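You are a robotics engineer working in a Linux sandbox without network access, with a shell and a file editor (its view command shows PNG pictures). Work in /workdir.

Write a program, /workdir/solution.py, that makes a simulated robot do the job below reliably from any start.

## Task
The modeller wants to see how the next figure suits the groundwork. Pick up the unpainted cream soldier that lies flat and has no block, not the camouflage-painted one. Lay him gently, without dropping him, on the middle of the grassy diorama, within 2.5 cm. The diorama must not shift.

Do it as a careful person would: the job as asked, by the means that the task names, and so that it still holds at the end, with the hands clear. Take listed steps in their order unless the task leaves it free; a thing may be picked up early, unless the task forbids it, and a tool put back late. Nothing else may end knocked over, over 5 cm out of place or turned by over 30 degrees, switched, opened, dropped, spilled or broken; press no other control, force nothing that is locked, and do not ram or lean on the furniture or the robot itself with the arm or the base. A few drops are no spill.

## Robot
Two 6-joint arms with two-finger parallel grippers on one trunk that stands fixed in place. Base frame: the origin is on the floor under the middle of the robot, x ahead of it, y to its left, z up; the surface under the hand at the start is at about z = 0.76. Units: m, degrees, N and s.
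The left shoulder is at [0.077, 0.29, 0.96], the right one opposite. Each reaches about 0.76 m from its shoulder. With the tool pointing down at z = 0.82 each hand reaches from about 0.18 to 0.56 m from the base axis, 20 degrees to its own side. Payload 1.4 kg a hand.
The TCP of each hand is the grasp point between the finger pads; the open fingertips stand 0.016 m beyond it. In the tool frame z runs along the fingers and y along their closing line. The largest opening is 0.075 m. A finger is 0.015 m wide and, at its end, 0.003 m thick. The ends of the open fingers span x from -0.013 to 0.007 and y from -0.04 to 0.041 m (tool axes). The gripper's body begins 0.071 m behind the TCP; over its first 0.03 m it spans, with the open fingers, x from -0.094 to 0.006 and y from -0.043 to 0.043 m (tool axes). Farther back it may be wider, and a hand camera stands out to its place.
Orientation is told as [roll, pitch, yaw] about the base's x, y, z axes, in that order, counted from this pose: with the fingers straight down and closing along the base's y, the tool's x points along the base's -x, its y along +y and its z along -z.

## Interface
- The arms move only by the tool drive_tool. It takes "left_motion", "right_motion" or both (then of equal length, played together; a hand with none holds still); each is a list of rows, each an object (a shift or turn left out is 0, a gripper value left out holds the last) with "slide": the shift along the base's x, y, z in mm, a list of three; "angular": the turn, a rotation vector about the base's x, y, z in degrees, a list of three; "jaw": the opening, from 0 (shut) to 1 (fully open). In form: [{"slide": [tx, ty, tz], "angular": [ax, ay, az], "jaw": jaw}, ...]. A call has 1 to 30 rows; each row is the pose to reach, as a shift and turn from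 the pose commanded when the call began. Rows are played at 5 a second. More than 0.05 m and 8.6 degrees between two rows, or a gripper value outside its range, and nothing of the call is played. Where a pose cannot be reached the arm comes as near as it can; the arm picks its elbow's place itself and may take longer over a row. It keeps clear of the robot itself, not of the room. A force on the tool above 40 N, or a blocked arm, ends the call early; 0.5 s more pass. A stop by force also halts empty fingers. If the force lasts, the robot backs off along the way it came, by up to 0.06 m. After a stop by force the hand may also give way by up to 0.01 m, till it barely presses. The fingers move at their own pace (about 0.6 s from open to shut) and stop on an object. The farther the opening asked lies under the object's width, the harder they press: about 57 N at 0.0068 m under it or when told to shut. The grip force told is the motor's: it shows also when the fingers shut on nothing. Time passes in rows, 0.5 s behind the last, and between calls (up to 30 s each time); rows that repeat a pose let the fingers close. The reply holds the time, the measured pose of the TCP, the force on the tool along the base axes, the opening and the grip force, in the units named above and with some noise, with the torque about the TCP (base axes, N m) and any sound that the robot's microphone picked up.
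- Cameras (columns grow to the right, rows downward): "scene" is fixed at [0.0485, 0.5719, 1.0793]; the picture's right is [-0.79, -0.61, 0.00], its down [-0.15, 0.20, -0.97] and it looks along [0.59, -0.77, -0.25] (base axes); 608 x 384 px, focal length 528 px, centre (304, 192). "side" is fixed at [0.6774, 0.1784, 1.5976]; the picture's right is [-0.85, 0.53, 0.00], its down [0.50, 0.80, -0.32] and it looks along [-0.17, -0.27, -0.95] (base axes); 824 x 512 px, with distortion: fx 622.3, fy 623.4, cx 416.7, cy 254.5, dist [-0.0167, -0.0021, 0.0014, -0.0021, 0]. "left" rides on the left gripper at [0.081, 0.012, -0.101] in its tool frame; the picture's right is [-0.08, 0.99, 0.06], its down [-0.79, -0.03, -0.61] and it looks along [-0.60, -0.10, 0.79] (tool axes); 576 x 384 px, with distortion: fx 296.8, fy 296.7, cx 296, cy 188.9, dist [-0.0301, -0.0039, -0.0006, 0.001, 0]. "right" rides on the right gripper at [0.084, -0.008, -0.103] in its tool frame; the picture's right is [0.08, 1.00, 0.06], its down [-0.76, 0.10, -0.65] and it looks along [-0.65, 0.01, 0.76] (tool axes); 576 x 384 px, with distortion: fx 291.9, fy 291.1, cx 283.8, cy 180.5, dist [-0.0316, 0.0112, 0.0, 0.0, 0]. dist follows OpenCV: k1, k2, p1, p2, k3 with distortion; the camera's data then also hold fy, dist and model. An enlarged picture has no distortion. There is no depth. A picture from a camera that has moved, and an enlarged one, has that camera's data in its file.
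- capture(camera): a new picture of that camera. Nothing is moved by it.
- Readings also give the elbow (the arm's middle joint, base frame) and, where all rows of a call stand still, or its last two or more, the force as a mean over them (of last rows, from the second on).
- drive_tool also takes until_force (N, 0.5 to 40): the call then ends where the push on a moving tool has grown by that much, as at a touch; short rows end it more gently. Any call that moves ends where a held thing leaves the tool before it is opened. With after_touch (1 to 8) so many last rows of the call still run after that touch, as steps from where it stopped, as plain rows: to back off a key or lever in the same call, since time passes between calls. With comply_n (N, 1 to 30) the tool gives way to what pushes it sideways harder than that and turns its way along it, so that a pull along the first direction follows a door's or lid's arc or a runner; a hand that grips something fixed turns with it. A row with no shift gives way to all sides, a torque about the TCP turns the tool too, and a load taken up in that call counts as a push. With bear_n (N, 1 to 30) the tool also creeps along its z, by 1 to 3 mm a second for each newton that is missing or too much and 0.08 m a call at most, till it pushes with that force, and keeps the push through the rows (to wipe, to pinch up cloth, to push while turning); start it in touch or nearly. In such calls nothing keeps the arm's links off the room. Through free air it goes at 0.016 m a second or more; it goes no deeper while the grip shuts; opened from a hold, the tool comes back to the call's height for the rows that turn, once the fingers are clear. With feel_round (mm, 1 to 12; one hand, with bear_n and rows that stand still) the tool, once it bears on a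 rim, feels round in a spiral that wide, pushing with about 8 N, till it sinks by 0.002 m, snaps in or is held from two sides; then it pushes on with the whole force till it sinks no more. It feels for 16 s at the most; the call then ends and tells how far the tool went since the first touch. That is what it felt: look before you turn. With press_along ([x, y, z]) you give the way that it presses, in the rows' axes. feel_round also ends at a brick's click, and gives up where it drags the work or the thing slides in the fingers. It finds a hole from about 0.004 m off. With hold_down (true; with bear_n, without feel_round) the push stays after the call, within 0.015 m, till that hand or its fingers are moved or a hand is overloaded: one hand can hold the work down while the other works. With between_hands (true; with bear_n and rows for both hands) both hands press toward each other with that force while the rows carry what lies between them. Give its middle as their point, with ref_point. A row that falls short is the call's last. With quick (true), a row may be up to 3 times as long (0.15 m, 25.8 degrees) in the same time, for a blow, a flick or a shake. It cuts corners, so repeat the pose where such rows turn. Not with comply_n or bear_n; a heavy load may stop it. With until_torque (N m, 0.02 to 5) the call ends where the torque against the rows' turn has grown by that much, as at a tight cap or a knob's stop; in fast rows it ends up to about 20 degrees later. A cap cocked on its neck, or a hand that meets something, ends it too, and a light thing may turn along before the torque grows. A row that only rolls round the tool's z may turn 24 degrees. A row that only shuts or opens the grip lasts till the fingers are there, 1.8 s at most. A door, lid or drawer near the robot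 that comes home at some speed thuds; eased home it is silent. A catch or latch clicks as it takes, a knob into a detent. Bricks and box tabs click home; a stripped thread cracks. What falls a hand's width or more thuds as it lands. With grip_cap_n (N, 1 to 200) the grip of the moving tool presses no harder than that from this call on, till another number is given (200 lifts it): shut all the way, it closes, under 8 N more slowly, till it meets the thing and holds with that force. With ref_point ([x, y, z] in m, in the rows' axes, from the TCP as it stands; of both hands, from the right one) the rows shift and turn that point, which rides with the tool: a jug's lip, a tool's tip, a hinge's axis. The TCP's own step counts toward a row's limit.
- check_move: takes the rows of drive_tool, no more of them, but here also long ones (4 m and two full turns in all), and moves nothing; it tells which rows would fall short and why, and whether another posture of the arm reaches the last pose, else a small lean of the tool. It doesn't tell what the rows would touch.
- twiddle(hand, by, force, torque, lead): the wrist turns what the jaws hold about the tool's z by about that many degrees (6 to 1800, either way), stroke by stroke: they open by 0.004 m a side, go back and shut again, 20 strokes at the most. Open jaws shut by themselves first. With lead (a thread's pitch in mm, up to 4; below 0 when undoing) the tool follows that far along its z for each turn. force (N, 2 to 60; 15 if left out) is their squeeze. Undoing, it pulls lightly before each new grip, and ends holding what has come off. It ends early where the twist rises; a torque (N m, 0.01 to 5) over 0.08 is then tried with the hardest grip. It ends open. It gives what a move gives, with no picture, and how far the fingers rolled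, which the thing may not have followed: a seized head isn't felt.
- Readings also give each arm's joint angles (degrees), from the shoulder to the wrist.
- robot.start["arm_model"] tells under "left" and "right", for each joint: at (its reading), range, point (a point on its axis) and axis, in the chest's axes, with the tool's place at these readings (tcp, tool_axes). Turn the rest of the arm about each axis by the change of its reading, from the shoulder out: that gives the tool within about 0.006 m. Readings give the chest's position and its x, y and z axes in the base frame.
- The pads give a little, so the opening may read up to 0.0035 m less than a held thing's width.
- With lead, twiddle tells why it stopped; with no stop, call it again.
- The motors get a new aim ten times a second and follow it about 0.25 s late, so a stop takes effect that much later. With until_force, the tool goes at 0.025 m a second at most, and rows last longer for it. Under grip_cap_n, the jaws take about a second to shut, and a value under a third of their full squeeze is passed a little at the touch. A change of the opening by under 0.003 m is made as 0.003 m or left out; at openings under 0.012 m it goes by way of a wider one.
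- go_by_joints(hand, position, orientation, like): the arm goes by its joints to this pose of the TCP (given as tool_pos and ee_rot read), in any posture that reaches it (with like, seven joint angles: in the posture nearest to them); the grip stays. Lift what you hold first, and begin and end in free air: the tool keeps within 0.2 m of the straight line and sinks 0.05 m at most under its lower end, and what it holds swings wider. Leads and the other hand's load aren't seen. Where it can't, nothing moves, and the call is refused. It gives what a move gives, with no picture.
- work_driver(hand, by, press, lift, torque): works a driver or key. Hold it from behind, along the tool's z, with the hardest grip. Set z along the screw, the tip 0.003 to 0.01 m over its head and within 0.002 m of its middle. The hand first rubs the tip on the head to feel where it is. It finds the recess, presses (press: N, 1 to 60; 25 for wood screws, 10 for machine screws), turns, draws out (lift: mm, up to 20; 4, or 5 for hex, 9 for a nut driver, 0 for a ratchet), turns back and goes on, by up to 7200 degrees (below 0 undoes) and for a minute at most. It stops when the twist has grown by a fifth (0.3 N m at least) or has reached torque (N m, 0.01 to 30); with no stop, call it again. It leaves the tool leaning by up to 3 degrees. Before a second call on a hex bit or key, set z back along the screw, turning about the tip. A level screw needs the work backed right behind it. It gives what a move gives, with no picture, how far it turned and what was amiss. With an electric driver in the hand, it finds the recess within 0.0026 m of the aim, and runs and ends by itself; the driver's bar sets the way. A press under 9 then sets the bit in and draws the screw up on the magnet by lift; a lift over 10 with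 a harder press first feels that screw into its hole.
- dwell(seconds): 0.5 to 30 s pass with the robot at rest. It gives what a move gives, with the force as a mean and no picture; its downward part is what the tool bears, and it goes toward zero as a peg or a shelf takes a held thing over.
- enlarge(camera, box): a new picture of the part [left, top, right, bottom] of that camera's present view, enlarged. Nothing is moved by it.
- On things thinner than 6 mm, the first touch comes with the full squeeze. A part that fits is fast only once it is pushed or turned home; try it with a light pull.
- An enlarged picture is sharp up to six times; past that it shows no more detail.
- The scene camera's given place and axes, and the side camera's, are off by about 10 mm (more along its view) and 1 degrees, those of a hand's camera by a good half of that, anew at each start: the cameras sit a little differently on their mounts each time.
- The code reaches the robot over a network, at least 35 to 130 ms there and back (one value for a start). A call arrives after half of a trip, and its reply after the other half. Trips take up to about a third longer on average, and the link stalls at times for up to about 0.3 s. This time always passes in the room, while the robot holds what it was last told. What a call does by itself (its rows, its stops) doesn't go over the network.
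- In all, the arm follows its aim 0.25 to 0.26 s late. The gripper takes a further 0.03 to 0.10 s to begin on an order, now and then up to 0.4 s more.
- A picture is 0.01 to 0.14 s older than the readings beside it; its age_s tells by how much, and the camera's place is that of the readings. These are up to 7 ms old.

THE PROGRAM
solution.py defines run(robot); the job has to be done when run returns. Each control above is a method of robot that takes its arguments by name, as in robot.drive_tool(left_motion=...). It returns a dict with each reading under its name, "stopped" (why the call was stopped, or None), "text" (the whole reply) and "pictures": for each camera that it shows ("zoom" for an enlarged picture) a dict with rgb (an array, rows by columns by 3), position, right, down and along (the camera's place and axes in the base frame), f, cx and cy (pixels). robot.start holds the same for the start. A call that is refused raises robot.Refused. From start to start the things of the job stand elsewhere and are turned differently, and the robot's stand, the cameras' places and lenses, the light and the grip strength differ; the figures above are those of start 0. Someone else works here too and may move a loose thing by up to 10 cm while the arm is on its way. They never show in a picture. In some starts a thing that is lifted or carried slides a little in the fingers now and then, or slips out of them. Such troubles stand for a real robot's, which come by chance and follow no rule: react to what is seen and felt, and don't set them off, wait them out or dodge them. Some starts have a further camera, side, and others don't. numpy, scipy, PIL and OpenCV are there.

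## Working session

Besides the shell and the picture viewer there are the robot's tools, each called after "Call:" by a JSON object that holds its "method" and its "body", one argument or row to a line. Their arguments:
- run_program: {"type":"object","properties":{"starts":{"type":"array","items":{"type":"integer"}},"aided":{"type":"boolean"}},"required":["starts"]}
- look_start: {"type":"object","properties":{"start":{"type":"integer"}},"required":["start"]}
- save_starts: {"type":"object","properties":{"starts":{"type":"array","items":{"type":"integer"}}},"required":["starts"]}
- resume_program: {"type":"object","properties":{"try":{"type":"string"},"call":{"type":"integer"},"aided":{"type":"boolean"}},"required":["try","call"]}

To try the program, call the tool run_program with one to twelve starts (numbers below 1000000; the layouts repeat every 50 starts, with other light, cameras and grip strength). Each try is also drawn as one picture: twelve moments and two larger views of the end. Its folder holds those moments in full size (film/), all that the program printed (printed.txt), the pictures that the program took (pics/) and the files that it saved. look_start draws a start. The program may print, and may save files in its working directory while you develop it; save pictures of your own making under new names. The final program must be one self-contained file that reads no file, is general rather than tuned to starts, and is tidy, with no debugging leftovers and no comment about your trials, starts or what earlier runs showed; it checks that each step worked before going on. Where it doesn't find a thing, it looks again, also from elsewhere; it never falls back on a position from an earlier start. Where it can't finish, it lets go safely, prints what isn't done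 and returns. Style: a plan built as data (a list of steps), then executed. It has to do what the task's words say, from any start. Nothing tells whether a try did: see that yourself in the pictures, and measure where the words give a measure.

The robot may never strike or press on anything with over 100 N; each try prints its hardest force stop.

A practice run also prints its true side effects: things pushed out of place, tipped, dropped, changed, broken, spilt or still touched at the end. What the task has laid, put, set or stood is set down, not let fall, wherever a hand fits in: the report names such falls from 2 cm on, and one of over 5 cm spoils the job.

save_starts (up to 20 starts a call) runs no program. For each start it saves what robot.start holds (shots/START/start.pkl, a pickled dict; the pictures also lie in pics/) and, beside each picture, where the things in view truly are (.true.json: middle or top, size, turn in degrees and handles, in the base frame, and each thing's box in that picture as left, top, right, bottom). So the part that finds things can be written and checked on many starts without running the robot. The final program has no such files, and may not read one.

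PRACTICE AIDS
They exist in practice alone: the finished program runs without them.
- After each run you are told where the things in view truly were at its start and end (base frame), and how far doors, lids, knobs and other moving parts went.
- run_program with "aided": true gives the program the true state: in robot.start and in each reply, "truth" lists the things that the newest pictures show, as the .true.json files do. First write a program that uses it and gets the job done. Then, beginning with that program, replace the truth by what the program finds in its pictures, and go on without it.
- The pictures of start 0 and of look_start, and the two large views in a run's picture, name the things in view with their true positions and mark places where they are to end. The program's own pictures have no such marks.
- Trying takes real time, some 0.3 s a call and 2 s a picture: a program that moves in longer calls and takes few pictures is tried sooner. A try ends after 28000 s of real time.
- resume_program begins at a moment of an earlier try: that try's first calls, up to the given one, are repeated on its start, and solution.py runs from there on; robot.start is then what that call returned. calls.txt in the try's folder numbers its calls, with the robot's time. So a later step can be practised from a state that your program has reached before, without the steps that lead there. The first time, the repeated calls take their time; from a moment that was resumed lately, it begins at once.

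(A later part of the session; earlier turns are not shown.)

```bash
cd /workdir && cat src/a_head.py src/b_view.py src/c_find.py
```

```text
"""Lay the unpainted soldier on the middle of the grassy diorama.

The arms' readings are centimetres and degrees off, so every hand camera is
first matched to its own fingertips, and all pictures are tied together by what
they show of the bench. The plan is a list of steps; each step checks its result.
"""
from dataclasses import dataclass, replace
from typing import Callable

import cv2
import numpy as np
from scipy import ndimage, optimize
from scipy.spatial.transform import Rotation

HANDS = ("right", "left")
SIDE = {"left": 1.0, "right": -1.0}
OTHER = {"left": "right", "right": "left"}
UP = np.array([0.0, 0.0, 1.0])
POINTING_DOWN = np.diag([-1.0, 1.0, -1.0])
JOINTS = [0, 1, 3, 4, 5, 6]              # the third reading is no real joint
LEAST_ELBOW = 36.0                       # a straighter elbow is hard to steer
EASY_ELBOW = 62.0                        # from this bend on the arm moves without jerks
FULL_OPENING = 0.075
TIP = np.array([0.004, 0.0, 0.016])      # camera-side corner of the fingertips, tool axes
FRICTION = np.array([0.2, 0.68, 0.38, 0.3, 0.27, 0.35])       # degrees that each joint trails its command
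TOUCH_LAG = 0.0045                       # a sinking hand that trails by this much more has touched
DRIFT = 0.002                            # so far a sinking hand drifts away from its shoulder

BENCH_HEIGHT = 0.763                     # first guess, refined from the pictures
GRASS_HEIGHT = 0.013                     # the diorama's top over the bench
RIM_HEIGHT = 0.0095
DIORAMA_SIZE = (0.255, 0.182)
BODY_HEIGHT = 0.005                      # the lying soldier's outline over the surface
FLANK_HEIGHTS = (0.004, 0.008)           # TIP over the surface while the fingers close in on him
GRIP_HEIGHTS = (0.001, 0.0037)           # and while they grip: higher, he rolls; lower, they pinch the towel
WAIST, THIGHS = 0.006, -0.012            # from his hips towards the head
TUFT_HEIGHT = 0.0015                     # he rests on the grass this far over its mean top
HOVER_HEIGHT = 0.038                     # low, so that a slip is no long fall
LEANS = (28, 32, 36, 39, 42)             # with much more, the hand camera would touch the bench
LEAN_COSTS = np.array([0, 2, 6, 11, 18])
GRIP_FORCE = 15
FINGER_BOX = [118, 80, 458, 307]         # the part of a hand camera's picture that shows the fingertips
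LEAST_TIES = 15                          # marks that a view has to share with the others
PATIENCE = 10                            # failed steps before giving up
LIKENESS = 0.675                         # how well the soldier's outline has to fit
SURE_LIKENESS = 0.78                     # with this fit there is no need to look further
ON_THE_MIDDLE = 0.021                    # the 2.5 cm asked for, less what the pictures may be off

# Hand poses as (x, y, z, yaw, lean). Each later pair is for looking again from elsewhere.
BARE_SPOTS = [{"left": (0.245, 0.20, 0.915, 0, -5), "right": (0.245, -0.20, 0.915, 0, -5)},
              {"left": (0.27, 0.30, 0.90, 0, -5), "right": (0.27, -0.10, 0.90, 0, -5)},
              {"left": (0.30, 0.12, 0.88, 0, -10), "right": (0.30, -0.28, 0.88, 0, -10)}]
LOOKOUTS = [{"left": (0.31, 0.20, 1.075, 0, 16), "right": (0.35, -0.13, 1.035, 0, 15)},
            {"left": (0.32, 0.14, 1.04, -20, 14), "right": (0.33, -0.24, 1.03, 15, 20)},
            {"left": (0.25, 0.24, 1.03, -10, 12), "right": (0.25, -0.12, 1.00, 5, 6)}]

# The soldier on his back as strokes (start, end, radius) in mm: along him towards the head, and across.
STROKES = [((-28, -5.7), (0, -3.6), 2.4), ((-28, 5.5), (0, 2.2), 2.5),          # legs
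           ((2, -1), (16, -0.5), 5.2), ((22, 0.6), (26, 0.8), 3.2),             # trunk and head
           ((-2, 6.8), (14, 5.3), 2.0),                                         # hanging arm
           ((18, -4.5), (17.5, -13), 2.7), ((17.5, -13), (28, -19), 2.0)]       # raised arm


class StepFailed(Exception):
    """A step did not have the result that the next one needs."""


def turn(vector):
    return Rotation.from_rotvec(vector).as_matrix()


def turn_between(target, source):
    return Rotation.from_matrix(target @ np.swapaxes(source, -1, -2)).as_rotvec()


def tool_axes(yaw, lean):
    """Tool axes with a level closing line and the fingers leaning out towards yaw."""
    return Rotation.from_euler("ZY", np.stack(np.broadcast_arrays(yaw, -lean), axis=-1), degrees=True).as_matrix() @ POINTING_DOWN


def heading(vector):
    return np.degrees(np.arctan2(vector[1], vector[0]))


def towards(yaw):
    return np.array([np.cos(np.radians(yaw)), np.sin(np.radians(yaw)), 0.0])


def level_distance(here, there):
    return np.linalg.norm((here - there)[:2])


def read_pose(reading, hand):
    """The fingertips' place and the tool's axes as the motors tell them."""
    axes = Rotation.from_euler("xyz", reading[hand + "_ee_rot"], degrees=True).as_matrix() @ POINTING_DOWN
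    return np.array(reading[hand + "_tool_pos"]) + axes @ TIP, axes


def read_joints(reading, hand):
    return np.array(reading[hand + "_joint angles"])[JOINTS]


class Arm:
    """Kinematics of one arm, up to its fingertips."""

    ERRORS = 18

    def __init__(self, start, hand):
        model = start["arm_model"][hand]
        chest, chest_axes = np.array(start["chest position"]), np.array(start["chest axes"])
        self.at = np.array(model["at"])[JOINTS]
        self.limits = np.array(model["range"])[JOINTS]
        self.points = chest + np.array(model["point"])[JOINTS] @ chest_axes
        self.hinges = np.array(model["axis"])[JOINTS] @ chest_axes
        self.axes = (np.array(model["tool_axes"]) @ chest_axes).T
        self.tip = chest + np.array(model["tcp"]) @ chest_axes + self.axes @ TIP

    def forward(self, joints):
        """Fingertips, tool axes, and how both move with each joint (turn over shift). Takes many postures, too."""
        axes, shift, hinges, points = turn(np.zeros_like(joints[..., :3])), 0, [], []
        for hinge, point, angle in zip(self.hinges, self.points, np.radians(joints - self.at).T):
            hinges.append(axes @ hinge)
            points.append(axes @ point + shift)
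            axes = axes @ turn(np.multiply.outer(angle, hinge))
            shift = points[-1] - axes @ point
        tip = axes @ self.tip + shift
        jacobian = np.concatenate([hinges, np.cross(hinges, tip - np.array(points))], axis=-1)
        return tip, axes @ self.axes, np.moveaxis(jacobian, 0, -1)

    def solve(self, tip, axes, elbow=LEAST_ELBOW):
        """The joint angles that come nearest to a pose, and whether they reach it. Takes many poses, too."""
        low, high = self.limits[:, 0] + 3.0, self.limits[:, 1] - 3.0
        low[2] = elbow
        joints = np.clip(self.at, low, high) * np.ones_like(tip[..., :1])
        for _ in range(25):
            here, tool, jacobian = self.forward(joints)
            miss = np.concatenate([turn_between(axes, tool), tip - here], axis=-1)
            free = np.ones(joints.shape, bool)
            for _ in range(2):          # the second time without the joints that push against their limits
                back = np.swapaxes(jacobian, -1, -2) * free[..., None]
                normal = back @ np.swapaxes(back, -1, -2) + 1e-5 * np.eye(6)
                step = np.degrees(np.linalg.solve(normal, back @ miss[..., None])[..., 0])
                free = np.where(step > 0, joints < high, joints > low)
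            joints = np.clip(joints + np.clip(step, -15, 15), low, high)
        return joints, np.linalg.norm(miss, axis=-1) < 0.0005

    def error_modes(self, joints):
        """How the tool moves by one standard deviation of each joint's offset, its sag, and the mount."""
        _, axes, jacobian = self.forward(joints)
        lever = (jacobian[3:].T + np.cross(jacobian[:3].T, -0.13 * axes[:, 2]))[:, 2]
        mount = np.kron(np.diag([np.radians(0.7), 0.002]), axes)
        return np.hstack([jacobian * np.radians(1.5), jacobian * lever * np.radians([0, 3, 5, 15, 15, 0]), mount])

    def play_modes(self, joints):
        """The same for what changes from one move to the next: mostly the joints' play."""
        play = self.forward(joints)[2] * np.radians([0.6, 0.25, 0.25, 0.4, 0.4, 0.4])
        return np.linalg.cholesky(play @ play.T + np.diag([0.003 ** 2] * 3 + [0.001 ** 2] * 3))


def camera_axes(picture):
    return np.column_stack([picture["right"], picture["down"], picture["along"]])


def camera_matrix(picture):
    return np.array([[picture["f"], 0, picture["cx"]], [0, picture["f"], picture["cy"]], [0, 0, 1.0]])


def camera_offset(hand, shut, opened):
    """How far the hand camera sits from its told place (tool axes), from where the fingertips show."""
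    picture = opened["pictures"]["zoom"]
    before, after = (np.log(cv2.GaussianBlur(r["pictures"]["zoom"]["rgb"].astype(np.float32), (0, 0), 1) + 12)
                     for r in (shut, opened))
    change = after - before
    change -= np.median(change[:len(change) // 5], axis=(0, 1))
    changed = ndimage.binary_opening(np.linalg.norm(change, axis=2) > 0.35, np.ones((3, 3)))
    labels, _ = ndimage.label(changed)
    rows, columns = np.nonzero(changed & (np.bincount(labels.ravel()) > 1200)[labels])
    tip, axes = read_pose(opened, hand)
    camera = axes.T @ (picture["position"] - tip)
    to_tool = axes.T @ camera_axes(picture) @ np.linalg.inv(camera_matrix(picture))
    rays = np.column_stack([columns, rows, np.ones(len(rows))]) @ to_tool.T
    rays *= np.hypot(camera[0], camera[2]) / np.hypot(rays[:, 0], rays[:, 2])[:, None]
    outward = rays @ np.cross([0, 1, 0], -camera / np.linalg.norm(camera))
    half = opened[hand + "_opening"] / 2 + 0.001
    ends = []
    for side in (-1, 0, 1):
        finger = np.abs(rays[:, 1] + camera[1] - side * half) < half / 2
        if not finger.any():
            return None
        ends.append(rays[finger & (outward > outward[finger].max() - 0.0008)].mean(axis=0))
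    first, middle, last = ends
    offset = -(first + last) * half / (last[1] - first[1]) - camera
    crooked = max(np.linalg.norm(middle - (first + last) / 2), np.linalg.norm((last - first)[[0, 2]]) / 2)
    return offset if crooked < 0.002 and np.linalg.norm(offset) < 0.03 else None


class View:
    """One picture from a hand camera. Its twist is the turn and shift from the read pose to the true one."""

    def __init__(self, reading, hand, offset):
        picture = reading["pictures"]["zoom"]
        self.hand, self.rgb, self.matrix = hand, picture["rgb"], camera_matrix(picture)
        self.joints = read_joints(reading, hand)
        self.tip, self.tool = read_pose(reading, hand)
        self.boom = picture["position"] + self.tool @ offset - self.tip
        self.read_axes = camera_axes(picture)
        self.set_twist(np.zeros(6))
        self.clear = self.past_fingers(reading[hand + "_opening"])

    def set_twist(self, twist):
        self.twist = twist
        self.axes = turn(twist[:3]) @ self.read_axes
        self.position = self.tip + twist[3:] + turn(twist[:3]) @ self.boom

    def pixels(self, points):
        seen = (points - self.position) @ self.axes @ self.matrix.T
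        return seen[..., :2] / np.maximum(seen[..., 2:], 1e-3)

    def points(self, pixels, height):
        """Where the pixels' rays come down to that height."""
        rays = np.column_stack([pixels, np.ones(len(pixels))]) @ (self.axes @ np.linalg.inv(self.matrix)).T
        return self.position + rays * ((height - self.position[2]) / rays[:, 2])[:, None]

    def past_fingers(self, opening):
        """Mask of the pixels that the hand's own fingers leave free."""
        finger = np.array([[0.001, -0.001, 0.001], [0.001, 0.005, 0.001], [-0.014, -0.001, 0.001],
                           [0.003, -0.001, -0.07], [0.003, 0.034, -0.07], [-0.09, -0.001, -0.07]])
        clear = np.ones(self.rgb.shape[:2], np.uint8)
        for side in (-1, 1):
            corners = self.tip + ((finger + [0, opening / 2, 0]) * [1, side, 1]) @ self.tool.T
            cv2.fillConvexPoly(clear, cv2.convexHull(np.int32(self.pixels(corners))), 0)
        return clear

    def from_above(self, grid):
        """The picture redrawn on a level grid of points, and the mask of those that it shows."""
        pixels = self.pixels(grid).astype(np.float32)
        shown = cv2.remap(self.clear, pixels, None, cv2.INTER_NEAREST) > 0
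        return cv2.remap(self.rgb, pixels, None, cv2.INTER_LINEAR, borderMode=cv2.BORDER_REPLICATE), shown


def level_grid(low, high, height, step):
    """Points at one height; x grows with the column, y with the row."""
    x, y = np.meshgrid(np.arange(low[0], high[0], step), np.arange(low[1], high[1], step))
    return np.dstack([x, y, np.full_like(x, height)])


WORK_AREA = (np.array([0.26, -0.45]), np.array([0.84, 0.50]))


class Bench:
    """All views, tied together by the marks that they share; tells the bench's height and the arms' errors."""

    def __init__(self, arms):
        self.arms = arms
        self.views, self.ties = [], []
        self.unknowns = np.zeros(1 + 2 * Arm.ERRORS)
        self.diorama = self.pins = None

    @property
    def height(self):
        return BENCH_HEIGHT + 0.01 * self.unknowns[0]

    @staticmethod
    def arm_part(hand):
        first = 1 + HANDS.index(hand) * Arm.ERRORS
        return slice(first, first + Arm.ERRORS)

    def arm_twist(self, hand, joints):
        return self.arms[hand].error_modes(joints) @ self.unknowns[self.arm_part(hand)]

    def hand_twist(self, hand, joints):
        """The arm's twist, with the play that its latest view showed."""
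        latest = [view for view in self.views if view.hand == hand][-1:]
        return self.arm_twist(hand, joints) + sum(view.twist - self.arm_twist(hand, view.joints) for view in latest)

    def solve(self, hand, tip, axes):
        """The joint readings at which the hand truly has this pose (or poses), and whether the arm gets there."""
        arm = self.arms[hand]
        place = tip.reshape(-1, 3).mean(axis=0)
        typical = axes if axes.ndim == 2 else tool_axes(heading(place - arm.points[0]), LEANS[-1])
        twist = self.hand_twist(hand, arm.solve(place, typical)[0])
        return arm.solve(tip - twist[3:], turn(-twist[:3]) @ axes)

    def pin_diorama(self, diorama, view):
        """Fix the diorama to the view that shows it, so that it follows when that view is adjusted."""
        self.diorama = diorama
        self.pins = view, view.pixels(diorama.middle + np.outer([0, 0.1], towards(diorama.yaw)))

    def add(self, view):
        """Take a view in and return how many marks tie it to the others."""
        view.set_twist(self.arm_twist(view.hand, view.joints))
        self.unknowns = np.append(self.unknowns, np.zeros(6))
        view.modes = np.zeros((6, len(self.unknowns)))
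        view.modes[:, self.arm_part(view.hand)] = self.arms[view.hand].error_modes(view.joints)
        view.modes[:, -6:] = self.arms[view.hand].play_modes(view.joints)
        view.marks, view.looks = self.find_marks(view)
        ties = [tie for tie in (self.tie(view, other) for other in self.views) if tie]
        self.views.append(view)
        self.ties += ties
        before = view.twist #DBG
        if ties:
            self.adjust()
        print("   ties", view.hand, [len(tie[1]) for tie in ties], "surprise", np.degrees(view.twist - before)[:3].round(1), (1000 * (view.twist - before)[3:]).round(1)) #DBG
        return sum(len(tie[1]) for tie in ties)

    def find_marks(self, view):
        grid = level_grid(*WORK_AREA, self.height, 0.0005)
        image, shown = view.from_above(grid)
        away = grid - view.position
        shown &= np.hypot(away[..., 0], away[..., 1]) < -3.0 * away[..., 2]
        grey = cv2.pyrDown(cv2.cvtColor(image, cv2.COLOR_RGB2GRAY))
        mask = ndimage.binary_erosion(shown[::2, ::2], iterations=4).astype(np.uint8)
        sift = cv2.SIFT_create(contrastThreshold=0.012, enable_precise_upscale=True)
        spots = {key.pt: key for key in sift.detect(grey, mask)}
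        keys = sorted(spots.values(), key=lambda key: -key.response)[:2500]
        for key in keys:
            key.angle = 0
        if len(keys) < 8:
            return np.zeros((0, 2)), np.zeros((0, 128), np.float32)
        keys, looks = sift.compute(grey, keys)
        places = grid[0, 0] + 0.001 * np.array([(*key.pt, 0) for key in keys])
        return view.pixels(places), np.sqrt(looks / (looks.sum(axis=1, keepdims=True) + 1e-6))

    def tie(self, view, other):
        """The marks that two views share, as (view, its pixels, other, its pixels), or None."""
        if min(len(view.marks), len(other.marks)) < 8:
            return None
        here, there = (v.points(v.marks, self.height)[:, :2].astype(np.float32) for v in (view, other))
        unlike = 1 - view.looks @ other.looks.T
        unlike[np.hypot(here[:, :1] - there[:, 0], here[:, 1:] - there[:, 1]) > 0.11] = 1
        best, mine = unlike.argmin(axis=1), np.arange(len(here))
        nearest, second = np.partition(unlike, 1, axis=1)[:, :2].T
        mine = mine[(nearest < 0.72 * second) & (nearest < 0.15) & (unlike.argmin(axis=0)[best] == mine)]
        if len(mine) < 10:
            return None
        _, agree = cv2.findHomography(here[mine] * 1000, there[best[mine]] * 1000, cv2.RANSAC, 6.0)
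        mine = mine[agree.ravel() > 0]
        return (view, view.marks[mine], other, other.marks[best[mine]]) if len(mine) >= 10 else None

    def ground(self, points):
        """Height of the surface under each point, and how uneven it is there."""
        on_grass = self.diorama.depth(points) > 0 if self.diorama else np.zeros(points.shape[:-1], bool)
        return self.height + GRASS_HEIGHT * on_grass, np.where(on_grass, 0.003, 0.0015)

    def resting_height(self, point):
        ground = self.ground(point)[0]
        return ground + TUFT_HEIGHT * (ground > self.height)

    def landing(self, view, pixels, heights):
        """Where rays land, their slopes, and how the landing and the view's scale move with the unknowns."""
        modes = np.pad(view.modes, ((0, 0), (0, len(self.unknowns) - view.modes.shape[1])))
        modes[5, 0] = -0.01
        points = view.points(pixels, heights)
        rays = points - view.position
        slopes = rays[:, :2] / rays[:, 2:]
        slide = np.concatenate([np.tile(np.eye(2), (len(points), 1, 1)), -slopes[:, :, None]], axis=2)
        by_twist = np.concatenate([np.cross((points - view.tip)[:, None], slide), slide], axis=2)
        growth = np.r_[np.cross(view.boom, UP), UP] @ modes / (view.position[2] - self.height)
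        return points[:, :2], slopes, by_twist @ modes, growth

    def adjust(self):
        """Robust least squares: shared marks have to land on the same spot."""
        for tolerance in (40, 15, 6, 3, 2, 1.5, 1.5, 1.5):
            normal, pull = np.eye(len(self.unknowns)), -self.unknowns
            for view, pixels, other, other_pixels in self.ties:
                heights, uneven = self.ground(other.points(other_pixels, self.height + GRASS_HEIGHT))
                here, there = self.landing(view, pixels, heights), self.landing(other, other_pixels, heights)
                miss, parallax, change = (a - b for a, b in zip(here[:3], there[:3]))
                change -= miss[:, :, None] * (here[3] + there[3]) / 2       # a shrunken scene is no better fit
                parallax *= uneven[:, None]
                spread = 0.0007 ** 2 * np.eye(2) + parallax[:, :, None] * parallax[:, None]
                whiten = np.linalg.inv(np.linalg.cholesky(spread))
                miss, change = whiten @ miss[:, :, None], whiten @ change
                weight = min(1, 30 / len(miss)) / (1 + (miss ** 2).sum(axis=1, keepdims=True) / tolerance ** 2) ** 2
                weighted = (weight * change).reshape(-1, len(pull)).T
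                normal = normal + weighted @ change.reshape(-1, len(pull))
                pull = pull - weighted @ miss.ravel()
            self.unknowns = self.unknowns + np.linalg.solve(normal, pull)
            for view in self.views:
                view.set_twist(view.modes @ self.unknowns[:view.modes.shape[1]])
            if self.pins:
                view, pixels = self.pins
                middle, ahead = view.points(pixels, self.height + GRASS_HEIGHT)
                self.diorama = Diorama(middle, heading(ahead - middle))



@dataclass
class Diorama:
    middle: np.ndarray
    yaw: float
    size: tuple = DIORAMA_SIZE

    def depth(self, points):
        """How far inside the outline the points lie; below zero outside."""
        away = points - self.middle
        along, across = np.abs(away @ towards(self.yaw)), np.abs(away @ towards(self.yaw + 90))
        return np.minimum(self.size[0] / 2 - along, self.size[1] / 2 - across)


def ramp(values, low, high):
    return np.clip((values - low) / (high - low), 0, 1)


def grass_evidence(image):
    """From +1 for mottled ochre to -1 for anything else; dark ruts and the dark rim count as neither."""
    colour = np.log(cv2.GaussianBlur(image.astype(np.float32), (0, 0), 0.7) + 8)
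    red, green, blue = cv2.split(colour)
    ochre = ramp(red - green, 0.02, 0.12) * ramp(green - blue, 0.25, 0.45)
    mottled = ramp(np.sqrt(np.abs(cv2.cornerMinEigenVal(red, 5))), 0.012, 0.028)
    grass = ochre * mottled
    if not (grass > 0.5).any():
        return -np.ones_like(grass)
    lit = ramp(green - np.median(green[grass > 0.5]), -0.5, -0.2)
    return np.maximum(lit, ramp(green - red, 0.1, 0.3)) * (2 * grass - 1)


def find_diorama(view, height):
    """The grassy rectangle in a view, or None."""
    step = 0.002
    grid = level_grid(WORK_AREA[0] - 0.04, WORK_AREA[1] + 0.04, height + RIM_HEIGHT, step / 2)
    image, shown = view.from_above(grid)
    grid, shown = grid[::2, ::2], shown[::2, ::2]
    evidence = grass_evidence(cv2.pyrDown(image)) * shown
    patch = level_grid([-0.18, -0.18], [0.181, 0.181], 0, step)
    fits = []
    for yaw in range(0, 180, 6):
        depth = Diorama(np.zeros(3), yaw).depth(patch)
        outline = 2 * ramp(depth, -0.004, 0.004) - ramp(depth, -0.022, -0.018) - 0.6 * ramp(depth, 0.018, 0.022)
        match = cv2.filter2D(evidence, -1, outline, borderType=cv2.BORDER_CONSTANT)
        fits.append((match.max(), *(grid.reshape(-1, 3)[match.argmax(), :2] / step), yaw, 0, 0))

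    def placed(values):
        return Diorama(np.r_[values[:2] * step, height + GRASS_HEIGHT], values[2], DIORAMA_SIZE + values[3:] * step)

    def misfit(values):
        covered = ramp(placed(values).depth(grid[shown]), -0.003, 0.003)
        return covered @ (0.5 - np.maximum(evidence[shown], 0)) + 0.3 * values[3:] @ values[3:]

    guess = np.array(max(fits)[1:])
    diorama = placed(optimize.minimize(misfit, guess, method="Nelder-Mead", options=simplex(guess, [2] * 5)).x)
    diorama.scale = np.mean(diorama.size / np.array(DIORAMA_SIZE)) #DBG
    depth = diorama.depth(grid)
    inside, around = depth > 0, (depth < 0) & (depth > -0.02)
    if shown[inside].mean() < 0.5:
        return None
    diorama.stats = (shown[inside].mean(), evidence[inside & shown].mean(), evidence[around & shown].mean()); diorama.dbg = (cv2.pyrDown(image), evidence, depth) #DBG
    return diorama if evidence[inside & shown].mean() > 0.25 and evidence[around & shown].mean() < -0.2 else None


def simplex(guess, steps):
    return {"initial_simplex": np.vstack([guess, guess + np.diag(steps)]), "xatol": 0.1, "fatol": np.inf}
```

```bash
cd /workdir && cat src/d_soldier.py src/e_route.py
```

```text
@dataclass
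class Soldier:
    hips: np.ndarray        # on the surface under him
    yaw: float              # from feet to head
    face: int               # 1 on his back, -1 on his front
    size: float = 1.0
    likeness: float = 0.0

    @property
    def axes(self):
        return self.size * np.array([towards(self.yaw), self.face * towards(self.yaw + 90), UP])

    @property
    def middle(self):
        return self.hips - 0.003 * self.axes[1]

    def at(self, part):
        return self.hips + part * self.axes[0]


def soldier_shape(places):
    """His outline on places given in his own axes, and the weights of him and his near surroundings."""
    outside = np.inf
    for start, end, radius in STROKES:
        stroke, away = np.subtract(end, start), 1000 * places[..., :2] - start
        along = np.clip(away @ stroke / (stroke @ stroke), 0, 1)
        outside = np.minimum(outside, np.linalg.norm(away - along[..., None] * stroke, axis=-1) - radius)
    return ramp(-outside, -1, 1), ramp(-outside, -11, -7)


def soldier_cues(image, view):
    """Layers that set him off from the towel, from darker ground and from both at once; last, 1 where it may be cream."""
    colours = np.log(view.rgb[::3, ::3].reshape(-1, 3) + 20.0)
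    white = np.percentile(colours.min(axis=1), 99)
    pale = colours[colours[:, 2] > white - 0.35]
    towel = np.percentile(pale[:, :1] - pale, 30, axis=0)
    red, green, blue = cv2.split(np.log(image.astype(np.float32) + 20))
    warmth, paleness = red - blue, blue - white
    blush = ramp(red - green - towel[1], 0.04, 0.12) * ramp(warmth - towel[2], 0.85, 0.55) * ramp(paleness, -1.2, -0.8)
    cream = (paleness > -0.8) & (np.abs(warmth - 0.25) < 0.4) & (np.abs(green - (red + blue) / 2) < 0.17)
    return np.dstack([warmth / 0.012, paleness / 0.08, blush / 0.1, cream]).astype(np.float32)


def soldier_guesses(view, bench, low, high, count):
    """The spots of that area that look most like the soldier."""
    step = 0.0018
    grid = level_grid(low, high, bench.height, step / 2)
    grid[..., 2] = bench.ground(grid)[0] + BODY_HEIGHT
    image, shown = view.from_above(grid)
    grid, shown = grid[::2, ::2], shown[::2, ::2, None].astype(np.float32)
    cues = soldier_cues(cv2.pyrDown(image), view) * shown
    patch = level_grid([-0.045, -0.045], [0.0451, 0.0451], 0, step)
    poses = [(yaw, face) for yaw in range(-180, 180, 15) for face in (1, -1)]

    def averages(kernel, *layers):
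        seen, *sums = (np.atleast_3d(cv2.filter2D(layer, -1, kernel / kernel.sum(), borderType=cv2.BORDER_CONSTANT))
                       for layer in (shown, *layers))
        return [values / np.maximum(seen, 0.01) * (seen > 0.6) for values in sums]

    fits = []
    for pose in poses:
        shape, weights = soldier_shape(patch @ Soldier(np.zeros(3), *pose).axes.T)
        (inside,), (mean, square) = averages(shape, cues), averages(weights, cues[..., :3], cues[..., :3] ** 2)
        contrast = (inside[..., :3] - mean) / np.sqrt(np.abs(square - mean ** 2) + 1) * (square > 0)
        fits.append(contrast.max(axis=2) * ramp(inside[..., 3], 0.4, 0.6))
    best, pose = np.max(fits, axis=0), np.argmax(fits, axis=0)
    peaks = zip(*np.nonzero((best > 0.5) & (best == ndimage.maximum_filter(best, 25))))
    return [Soldier(grid[at] - BODY_HEIGHT * UP, *poses[pose[at]], likeness=best[at])
            for at in sorted(peaks, key=lambda at: -best[at])[:count]]


def fit_soldier(view, guess):
    """The outline that fits best near the guess. What is not cream, is hidden or is more like a bar loses likeness."""
    step = 0.0008
    grid = level_grid(guess.hips - 0.06, guess.hips + 0.06, guess.hips[2] + BODY_HEIGHT, step / 2)
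    image, shown = view.from_above(grid)
    layers = [*cv2.split(soldier_cues(cv2.pyrDown(image), view)), shown[::2, ::2].astype(np.float32)]
    places = level_grid([-0.042, -0.032], [0.042, 0.021], 0, step)
    shape, weights = (values.ravel() for values in soldier_shape(places))
    bar = (np.abs(places[..., :2]) < [0.032, 0.007]).all(axis=2).ravel()

    def placed(values, yaw, face):
        soldier = Soldier(guess.hips + np.r_[values[:2], 0] * 0.002, yaw + 4 * values[2], face,
                          1 + 0.15 * np.tanh(values[3] / 4))
        pixels = ((places @ soldier.axes + soldier.hips - grid[0, 0])[..., :2] / step).astype(np.float32)
        *cues, cream, seen = (cv2.remap(layer, pixels, None, cv2.INTER_LINEAR).ravel() for layer in layers)
        spread = np.cov([shape, bar, *cues], aweights=weights * (seen > 0.99) + 1e-9)
        deviations = np.sqrt(spread.diagonal() + [1e-6, 1e-6, 1, 1, 1])
        as_soldier, as_bar = (spread / np.outer(deviations, deviations))[:2, 2:]
        soldier.likeness = (np.minimum(as_soldier, 2 * as_soldier - as_bar).max() * np.sqrt(np.average(seen, weights=weights))
                            * (np.average(cream * seen, weights=shape) > 0.65))
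        return -as_soldier.max(), soldier

    def fitted(*pose):
        return placed(optimize.minimize(lambda values: placed(values, *pose)[0], np.zeros(4), method="Nelder-Mead",
                                        options=simplex(np.zeros(4), np.ones(4))).x, *pose)[1]

    return most_alike(fitted(guess.yaw + about, face) for about in (0, 180) for face in (1, -1))


def most_alike(soldiers):
    return max(soldiers, key=lambda soldier: soldier.likeness)


def soldier_near(view, bench, guess, reach):
    """The best fit at the guess or within reach of it."""
    guess = replace(guess, hips=np.r_[guess.hips[:2], bench.ground(guess.hips)[0]])
    others = soldier_guesses(view, bench, guess.hips - reach, guess.hips + reach, 2)
    return most_alike(fit_soldier(view, each) for each in [guess, *others])


@dataclass
class Route:
    hand: str
    lean: float             # for both ends, so that he is laid as flat as he was taken
    grip_yaw: float
    spot: np.ndarray        # where he is laid, from the diorama's middle
    lay_yaw: float


def strain(elbow):
    lack = np.maximum(EASY_ELBOW - elbow, 0)
    return 0.03 * lack * (lack + 10)


def reach_costs(bench, hand, places, yaws):
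    """A table over LEANS and the places: the arm's strain when it hovers there, infinite if it cannot."""
    places = places * [1, 1, 0] + np.outer(np.full(len(yaws), bench.height + HOVER_HEIGHT), UP)
    postures = [bench.solve(hand, places, tool_axes(yaws, lean)) for lean in LEANS]
    return np.array([np.where(reached, strain(joints[:, 2]), np.inf) for joints, reached in postures])


def middle_spots(bench, hand):
    """The middle as a spot, the hand's yaw there, and a table of costs that grow as its reach falls short."""
    short = np.array([0, 8, 16, 24, 32])
    yaw = heading(bench.diorama.middle - bench.arms[hand].points[0])
    places = bench.diorama.middle - np.outer(short / 1000, towards(yaw))
    costs = reach_costs(bench, hand, places, np.full(len(places), yaw))
    costs[:, 1:] = np.maximum(costs[:, 1:], strain(LEAST_ELBOW) + short[1:])
    return np.zeros((1, 3)), [yaw], costs.min(axis=1, keepdims=True)


def relay_spots(bench, hand):
    """The same for spots on the grass from which the other hand can take him on to the middle."""
    middle, turns = bench.diorama.middle, np.arange(-40.0, 41.0, 10.0)
    grid = level_grid([-0.12, -0.12], [0.121, 0.121], 0, 0.03).reshape(-1, 3)
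    grid = grid[bench.diorama.depth(middle + grid) > 0.035]
    spots, yaws = np.repeat(grid, len(turns), axis=0), np.tile(turns, len(grid))
    onward = LEAN_COSTS[:, None] + middle_spots(bench, OTHER[hand])[2]
    onward = (onward + reach_costs(bench, OTHER[hand], middle + spots, yaws)).min(axis=0)
    return spots, yaws, reach_costs(bench, hand, middle + spots, yaws) + onward


def choose_route(bench, hands, soldier):
    """The easiest way to the middle with one hand; failing that, to a spot that both hands reach."""
    across = [(about + skew, 0.03 * skew ** 2) for about in (0, 180) for skew in range(-40, 41, 10)]
    lengthwise = [(about + skew, 40 + abs(skew)) for about in (-90, 90) for skew in (-10, 0, 10)]
    turns, awkward = np.array(across + lengthwise).T
    grip_yaws = soldier.yaw + turns
    grips = {hand: reach_costs(bench, hand, soldier.at(WAIST), grip_yaws) + awkward for hand in hands}
    for spots_of in (middle_spots, relay_spots):
        routes = []
        for hand in hands:
            spots, yaws, lays = spots_of(bench, hand)
            routes += [(cost + grip.min() + lay.min(),
                        Route(hand, lean, grip_yaws[grip.argmin()], spots[lay.argmin()], yaws[lay.argmin()]))
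                       for lean, cost, grip, lay in zip(LEANS, LEAN_COSTS, grips[hand], lays)]
        cost, route = min(routes, key=lambda option: option[0])
        if np.isfinite(cost):
            return route
    return None
```

```bash
cd /workdir && cat src/f_hand.py src/g_job.py
```

```text
class Hand:
    """Moves one hand and takes its pictures."""

    def __init__(self, robot, name):
        self.robot, self.name, self.arm = robot, name, Arm(robot.start, name)
        self.reading = robot.start
        self.command = read_pose(robot.start, name)
        self.camera_offset = None

    @property
    def joints(self):
        return read_joints(self.reading, self.name)

    @property
    def opening(self):
        return self.reading[self.name + "_opening"]

    @property
    def holding(self):
        return self.opening > 0.003 and self.reading[self.name + "_finger_force"] > GRIP_FORCE / 3

    def tip(self, bench):
        """Where the fingertips truly are."""
        return read_pose(self.reading, self.name)[0] + bench.hand_twist(self.name, self.joints)[3:]

    def short_of(self, point, distance):
        return point - distance * towards(heading(point - self.arm.points[0]))

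    def drive(self, poses, jaw=None):
        """Command these fingertip poses, a row each."""
        origin, source = self.command
        rows = [{"slide": (1000 * (tip - origin - (axes - source) @ TIP)).tolist(),
                 "angular": np.degrees(turn_between(axes, source)).tolist(),
                 **({} if jaw is None else {"jaw": min(1.0, float(jaw) / FULL_OPENING)})} for tip, axes in poses]
        self.reading = self.robot.drive_tool(**{self.name + "_motion": rows}, grip_cap_n=GRIP_FORCE)
        self.command = poses[-1]
        trouble = self.reading["stopped"] or ("out of reach" in self.reading["text"] and "a pose was out of reach")
        if trouble:
            self.command = read_pose(self.reading, self.name)
            raise StepFailed(trouble)

    def set_opening(self, opening):
        self.drive([self.command] * 6, opening)

    def move(self, bench, tip, axes, pace=0.018):
        """Ease along a straight line to a true pose, or as far out as the arm gets, leading each joint by its friction."""
        for short in np.arange(0, 0.08, 0.002):
            goal = bench.solve(self.name, self.short_of(tip, short), axes)[0]
            if goal[2] > LEAST_ELBOW:
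                break
        lowest = min(tip[2] - 0.004, bench.height + 0.1)
        tip, axes, _ = self.arm.forward(goal)
        if tip[2] + bench.hand_twist(self.name, goal)[5] < lowest:
            raise StepFailed("the arm cannot take that pose")
        here, tool = read_pose(self.reading, self.name)
        shift, swing = tip - here, turn_between(axes, tool)
        way = max(np.linalg.norm(shift), 0.3 * np.linalg.norm(swing), 0.006 * np.abs(goal - self.joints).max())
        share = (1 - np.cos(np.linspace(0, np.pi, int(np.clip(way / pace + 2, 6, 30)))))[:, None] / 2
        path = self.arm.solve(here + share * shift, turn(share * swing) @ tool, LEAST_ELBOW - 10)[0]
        lead = np.clip(self.arm.solve(*self.command, LEAST_ELBOW - 10)[0] - path[0], -FRICTION, FRICTION)
        poses = []
        for before, joints in zip(path, path[1:]):
            lead = np.clip(lead + 3 * (joints - before), -FRICTION, FRICTION)
            poses.append(self.arm.forward(joints + lead)[:2])
        self.drive(poses + poses[-1:])
        here, tool = read_pose(self.reading, self.name)
        print("   moved", self.name, len(poses), ((here - tip) * 1000).round(1), self.joints) #DBG
        if np.linalg.norm(here - tip) > 0.025:
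            self.drive(poses[::-1])
            raise StepFailed("the hand was held up on its way")
        # The robot does not tell its commanded pose, so a part of each miss is put down to that.
        self.command = self.command[0] + 0.35 * (here - tip), turn(0.35 * turn_between(tool, axes)) @ self.command[1]

    def move_to(self, bench, pose):
        self.move(bench, np.array(pose[:3]), tool_axes(*pose[3:]))

    def rise(self, bench, height):
        twist = bench.hand_twist(self.name, self.joints)
        axes = turn(twist[:3]) @ read_pose(self.reading, self.name)[1]
        self.move(bench, np.r_[self.tip(bench)[:2], height], axes, pace=0.008)

    def nudge(self, upward):
        self.drive([(self.command[0] + upward * UP, self.command[1])])

    def sink(self, bench, low, high, slack):
        """Creep down till the fingertips stand between two heights, or touch at most slack above them."""
        lags, too_low = [], False
        log = [] #DBG
        for _ in range(120):
            height = self.tip(bench)[2]
            log.append(round(1000 * (height - high), 1)) #DBG
            too_low = height < (high if too_low else low)       # after a jerk past them, come from above again
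            if height < high and not too_low:
                print("sink", log, "elbow", self.joints[2]) #DBG
                return
            lags.append(read_pose(self.reading, self.name)[0][2] - self.command[0][2])
            if lags[-1] > (np.median(lags[2:7]) + TOUCH_LAG if len(lags) > 7 else 4 * TOUCH_LAG):
                print("sink", log, "elbow", self.joints[2], "TOUCH") #DBG
                self.nudge(TOUCH_LAG)
                if height > high + slack:
                    raise StepFailed("the fingers met something on their way down")
                return
            self.nudge(0.003 if too_low else -np.clip(0.4 * (height - high) - 0.001, 0.0006, 0.005))
        print("sink", log, "elbow", self.joints[2]) #DBG
        raise StepFailed("the fingers do not come to rest at the right height")

    def picture(self, box=None):
        rows, columns, _ = self.robot.start["pictures"][self.name]["rgb"].shape
        reply = self.robot.enlarge(camera=self.name, box=box or [0, 0, columns, rows])
        return {**self.reading, "pictures": reply["pictures"]}

    def view(self, box=None):
        return View(self.picture(box), self.name, self.camera_offset)

    def zoom(self, wide, point, radius):
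        """An enlarged view round a point of a wide view from the same pose."""
        size = np.array(wide.rgb.shape[1::-1])
        half = size / 2 * np.clip(2 * wide.matrix[0, 0] * radius / np.linalg.norm(point - wide.position) / size[0], 0.17, 1)
        centre = np.clip(wide.pixels(point), half, size - half)
        view = self.view(np.r_[centre - half, centre + half].round().astype(int).tolist())
        view.set_twist(wide.twist)
        return view


class Job:
    """The steps of the job. Each raises StepFailed unless it has its result."""

    def __init__(self, robot):
        self.hands = {name: Hand(robot, name) for name in HANDS}
        self.arms = {name: hand.arm for name, hand in self.hands.items()}
        self.bench = Bench(self.arms)
        self.lookout = 0
        self.overviews = []
        self.soldier = self.route = self.hand = None
        self.hold = WAIST           # where along him the fingers take him
        self.hang = 0.0             # how far the held soldier reaches below TIP
        self.laid = False

    def calibrate(self):
        for spots in BARE_SPOTS:
            for name, hand in self.hands.items():
                if hand.camera_offset is None:
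                    hand.move_to(self.bench, spots[name])
                    pictures = []
                    for opening in (0, FULL_OPENING):
                        hand.set_opening(opening)
                        pictures.append(hand.picture(FINGER_BOX))
                    hand.camera_offset = camera_offset(name, *pictures)
                    print("offset", name, hand.camera_offset) #DBG
        if any(hand.camera_offset is None for hand in self.hands.values()):
            raise StepFailed("a camera does not show its fingertips")

    def not_seen(self, what):
        """The failure for a thing that does not show; the next survey is made from elsewhere."""
        self.lookout = (self.lookout + 1) % len(LOOKOUTS)
        return StepFailed(f"{what} is not to be seen from here")

    def survey(self):
        for name, pose in LOOKOUTS[self.lookout].items():
            self.hands[name].move_to(self.bench, pose)
        self.bench = Bench(self.arms)
        self.overviews = [self.hands[name].view() for name in ("left", "right")]
        if sum(self.bench.add(view) for view in self.overviews) < LEAST_TIES:
            raise self.not_seen("the bench")
        print("survey ties", sum(len(t[1]) for t in self.bench.ties)) #DBG

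    def find_diorama(self):
        for wide in self.overviews:
            diorama = find_diorama(wide, self.bench.height)
            if diorama:
                self.bench.pin_diorama(diorama, wide)
                self.bench.add(self.hands[wide.hand].zoom(wide, diorama.middle, 0.22))
                self.bench.pin_diorama(find_diorama(wide, self.bench.height) or self.bench.diorama, wide)
                print("diorama", wide.hand, self.bench.diorama, np.round(diorama.stats, 2)) #DBG
                return
        raise self.not_seen("the diorama")

    def soldier_leads(self):
        """Where he last was, then the spots that look most like him; each with the overview to enlarge."""
        if self.soldier:
            yield from ((self.soldier, wide) for wide in
                        sorted(self.overviews, key=lambda wide: level_distance(wide.position, self.soldier.hips)))
        guesses = [(fit_soldier(wide, guess), wide) for wide in self.overviews
                   for guess in soldier_guesses(wide, self.bench, *WORK_AREA, 6)]
        yield from sorted(guesses, key=lambda lead: -lead[0].likeness)[:5]

    def find_soldier(self):
        finds = []
        for guess, wide in self.soldier_leads():
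            close = self.hands[wide.hand].zoom(wide, guess.hips, 0.12)
            finds.append((soldier_near(close, self.bench, guess, 0.1), close))
            print("guess", wide.hand, guess, finds[-1][0].likeness) #DBG
            if finds[-1][0].likeness > SURE_LIKENESS:
                break
        soldier, close = max(finds, key=lambda find: find[0].likeness, default=(None, None))
        if soldier is None or soldier.likeness < LIKENESS:
            raise self.not_seen("the cream soldier")
        self.bench.add(close)
        self.soldier = fit_soldier(close, soldier)

    def choose(self):
        self.route = choose_route(self.bench, HANDS, self.soldier)
        print(self.route) #DBG
        if self.route is None:
            raise StepFailed("no hand reaches from the soldier to the diorama")
        self.hand, idle = self.hands[self.route.hand], self.hands[OTHER[self.route.hand]]
        side = SIDE[idle.name]
        idle.move_to(self.bench, (0.30, 0.30 * side, 1.07, -30 * side, 25))

    def sight_soldier(self):
        """Find him again from close by, near where he was."""
        view = self.hand.view()
        if self.bench.add(view) < LEAST_TIES:
            raise StepFailed("the close view does not match the survey")
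        soldier = soldier_near(view, self.bench, self.soldier, 0.07)
        print("sight", soldier, "tip", self.hand.tip(self.bench)) #DBG
        if (soldier.likeness < LIKENESS - 0.05 or level_distance(soldier.hips, self.soldier.hips) > 0.025
                or abs(towards(soldier.yaw + 90) @ towards(self.soldier.yaw)) > 0.25):
            raise StepFailed("the soldier is no longer where he was")
        self.soldier = soldier

    def stop_short(self, place, yaw, height):
        """Halt before a place with a steep hand: from there the bench looks much as it did in the survey."""
        tip = np.r_[self.hand.short_of(place, 0.055)[:2], self.bench.height + height]
        self.hand.move(self.bench, tip, tool_axes(yaw, LEANS[0]), pace=0.010)

    def grip_pose(self):
        return (self.hand.short_of(self.soldier.at(self.hold), DRIFT + 0.001) + HOVER_HEIGHT * UP,
                tool_axes(self.route.grip_yaw, self.route.lean))

    def open_round_him(self, opening):
        """Open this far, and as much farther as he needs if he lies askew to the fingers."""
        skew = towards(self.route.grip_yaw) @ towards(self.soldier.yaw + 90)
        self.hand.set_opening(opening + 0.05 * abs(skew) ** 2.5)

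    def room_at(self, part):
        """How far that part of him lies from the diorama's edge."""
        return abs(self.bench.diorama.depth(self.soldier.at(part)))

    def settle_grip(self):
        """Choose the way anew from the close views, and open the fingers as far as there is room beside him."""
        self.route = choose_route(self.bench, [self.hand.name], self.soldier) or self.route
        print(self.route) #DBG
        spot = self.bench.diorama.middle + self.route.spot
        short = level_distance(self.pose_over(spot)[0], spot)
        highest = np.clip(ON_THE_MIDDLE - 0.002 - short, THIGHS, WAIST)       # held lower down, he reaches farther
        self.hold = max(np.linspace(highest, THIGHS, 7), key=lambda part: min(self.room_at(part), 0.022))
        print("   hold", self.hold, self.room_at(self.hold)) #DBG
        self.open_round_him(np.clip(self.room_at(self.hold) + 0.002, 0.025, 0.036))

    def look_closely(self):
        self.stop_short(self.soldier.hips, self.route.grip_yaw, 2 * HOVER_HEIGHT)
        self.sight_soldier()
        self.settle_grip()

    def approach(self):
        for tolerance in (0.002, 0.0025, 0.003, 0.005):
            if not self.bench.solve(self.hand.name, *self.grip_pose())[1]:
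                self.settle_grip()
            self.hand.move(self.bench, *self.grip_pose(), pace=0.008)
            self.sight_soldier()
            tip, axes = self.grip_pose()
            miss = tip - self.hand.tip(self.bench)
            if abs(miss @ axes[:, 1]) < tolerance and level_distance(miss, 0) < 2.5 * tolerance:
                return
        raise StepFailed("the fingers do not come over the soldier")

    def surface(self):
        """The higher of the surfaces under the two fingers."""
        fingers = np.outer([-1, 1], (self.hand.opening / 2 + 0.002) * towards(self.route.grip_yaw + 90))
        return self.bench.resting_height(self.hand.tip(self.bench) + fingers).max()

    def flank(self):
        """Close most of the way well above the towel, so that the fingers cannot drag it far."""
        self.hand.sink(self.bench, *np.add(self.surface(), FLANK_HEIGHTS), slack=0)
        self.laid = False
        self.open_round_him(0.019)
        print("flank", self.hand.opening, (1000 * (self.hand.tip(self.bench) - self.soldier.hips)).round(1)) #DBG

    def grip(self):
        surface = self.surface()
        self.hand.sink(self.bench, *np.add(surface, GRIP_HEIGHTS), slack=0.003)
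        self.hand.set_opening(0)
        self.hang = self.hand.tip(self.bench)[2] - surface
        print("grip", self.hand.opening, self.hand.reading[self.hand.name + "_finger_force"], (1000 * (self.hand.tip(self.bench) - self.soldier.hips)).round(1)) #DBG
        if not self.hand.holding:
            raise StepFailed("the fingers did not get hold of him")

    def still_held(self):
        if not self.hand.holding:
            raise StepFailed("the soldier has slipped out of the fingers")

    def lift(self):
        self.hand.rise(self.bench, self.bench.height + HOVER_HEIGHT)
        self.still_held()

    def pose_over(self, place):
        """The hovering pose that comes nearest to a place, leaning a little more to reach a far one."""
        for short in np.arange(0, 0.045, 0.002):
            for lean in self.route.lean + np.array([0, 2, 4]):
                pose = (np.r_[self.hand.short_of(place, DRIFT + short)[:2], self.bench.height + HOVER_HEIGHT],
                        tool_axes(self.route.lay_yaw, lean))
                if self.bench.solve(self.hand.name, *pose)[1]:
                    print("   pose short", short, "lean", lean) #DBG
                    return pose
        raise StepFailed("the hand does not reach the spot")

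    def lay_pose(self):
        """Where the hand hovers for his middle to come down on the spot."""
        laid = replace(self.soldier, yaw=self.soldier.yaw + self.route.lay_yaw - self.route.grip_yaw)
        return self.pose_over(self.bench.diorama.middle + self.route.spot + laid.at(self.hold) - laid.middle)

    def carry(self):
        self.stop_short(self.lay_pose()[0], self.route.lay_yaw, HOVER_HEIGHT + 0.004)
        self.still_held()
        if self.bench.add(self.hand.view()) < LEAST_TIES:
            raise StepFailed("the view over the diorama does not match the survey")

    def aim(self):
        for tolerance in (0.006, 0.008, 0.015):
            self.hand.move(self.bench, *self.lay_pose(), pace=0.008)
            self.still_held()
            self.bench.add(self.hand.view())
            print("over", (1000 * (self.hand.tip(self.bench) - self.lay_pose()[0])).round(1), self.hand.opening) #DBG
            if level_distance(self.hand.tip(self.bench), self.lay_pose()[0]) < tolerance:
                return
        raise StepFailed("the hand does not come over the spot")

    def lay(self):
        rest = self.bench.resting_height(self.hand.tip(self.bench)) + self.hang
        self.hand.sink(self.bench, -np.inf, rest + 0.001, slack=0.02)
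        self.still_held()
        self.hand.set_opening(self.hand.opening + 0.014)
        if self.hand.holding:
            raise StepFailed("the fingers did not open")
        self.laid = True

    def withdraw(self):
        tip = self.hand.tip(self.bench)
        if tip[2] < self.bench.height + 0.065:
            self.soldier = replace(self.soldier, hips=tip)
            self.hand.rise(self.bench, self.bench.height + 0.08)
        self.hand.move_to(self.bench, LOOKOUTS[self.lookout][self.hand.name])
        self.hand.set_opening(FULL_OPENING)
        self.hand = None

    def check(self):
        off = level_distance(self.soldier.middle, self.bench.diorama.middle)
        if off > ON_THE_MIDDLE or not self.laid:
            raise StepFailed(f"he is {off * 100:.1f} cm from the middle and has yet to be laid on it")
        print(f"The soldier lies {off * 100:.1f} cm from the middle of the diorama.")

    def let_go(self):
        """Set down whatever is held where it is, and take the hand away."""
        if self.hand and self.hand.holding:
            self.lay()
        if self.hand:
            self.withdraw()


@dataclass
class Step:
    name: str
    action: Callable
    again_from: str = "survey the bench"      # where the plan goes on if this step fails


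def build_plan(job):
    return [
        Step("match the cameras to the fingertips", job.calibrate, "match the cameras to the fingertips"),
        Step("survey the bench", job.survey),
        Step("find the diorama", job.find_diorama),
        Step("find the cream soldier", job.find_soldier),
        Step("choose the hand and its way", job.choose),
        Step("look at him from close by", job.look_closely),
        Step("bring the fingers over him", job.approach),
        Step("bring the fingers down beside him", job.flank),
        Step("grip him", job.grip),
        Step("lift him", job.lift),
        Step("carry him over the diorama", job.carry, "survey the result"),
        Step("bring him over the middle", job.aim, "survey the result"),
        Step("lay him down", job.lay),
        Step("take the hand away", job.withdraw, "survey the result"),
        Step("survey the result", job.survey, "survey the result"),
        Step("find the diorama again", job.find_diorama, "survey the result"),
        Step("find the soldier again", job.find_soldier, "survey the result"),
        Step("see him lie on the middle", job.check, "choose the hand and its way"),
    ]


def run(robot):
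    job = Job(robot)
    plan = build_plan(job)
    names = [step.name for step in plan]

    def worked(step):
        try:
            print("--", step.name) #DBG
            step.action()
        except (StepFailed, robot.Refused) as trouble:
            print(f"Could not yet {step.name}: {trouble}.")
            return False
        return True

    at = setbacks = 0
    while at < len(plan) and setbacks < PATIENCE:
        if worked(plan[at]):
            at += 1
        else:
            worked(Step("let go", job.let_go))
            at, setbacks = names.index(plan[at].again_from), setbacks + 1
    if at < len(plan):
        print("Not done: " + "; ".join(names[at:]) + ".")
```

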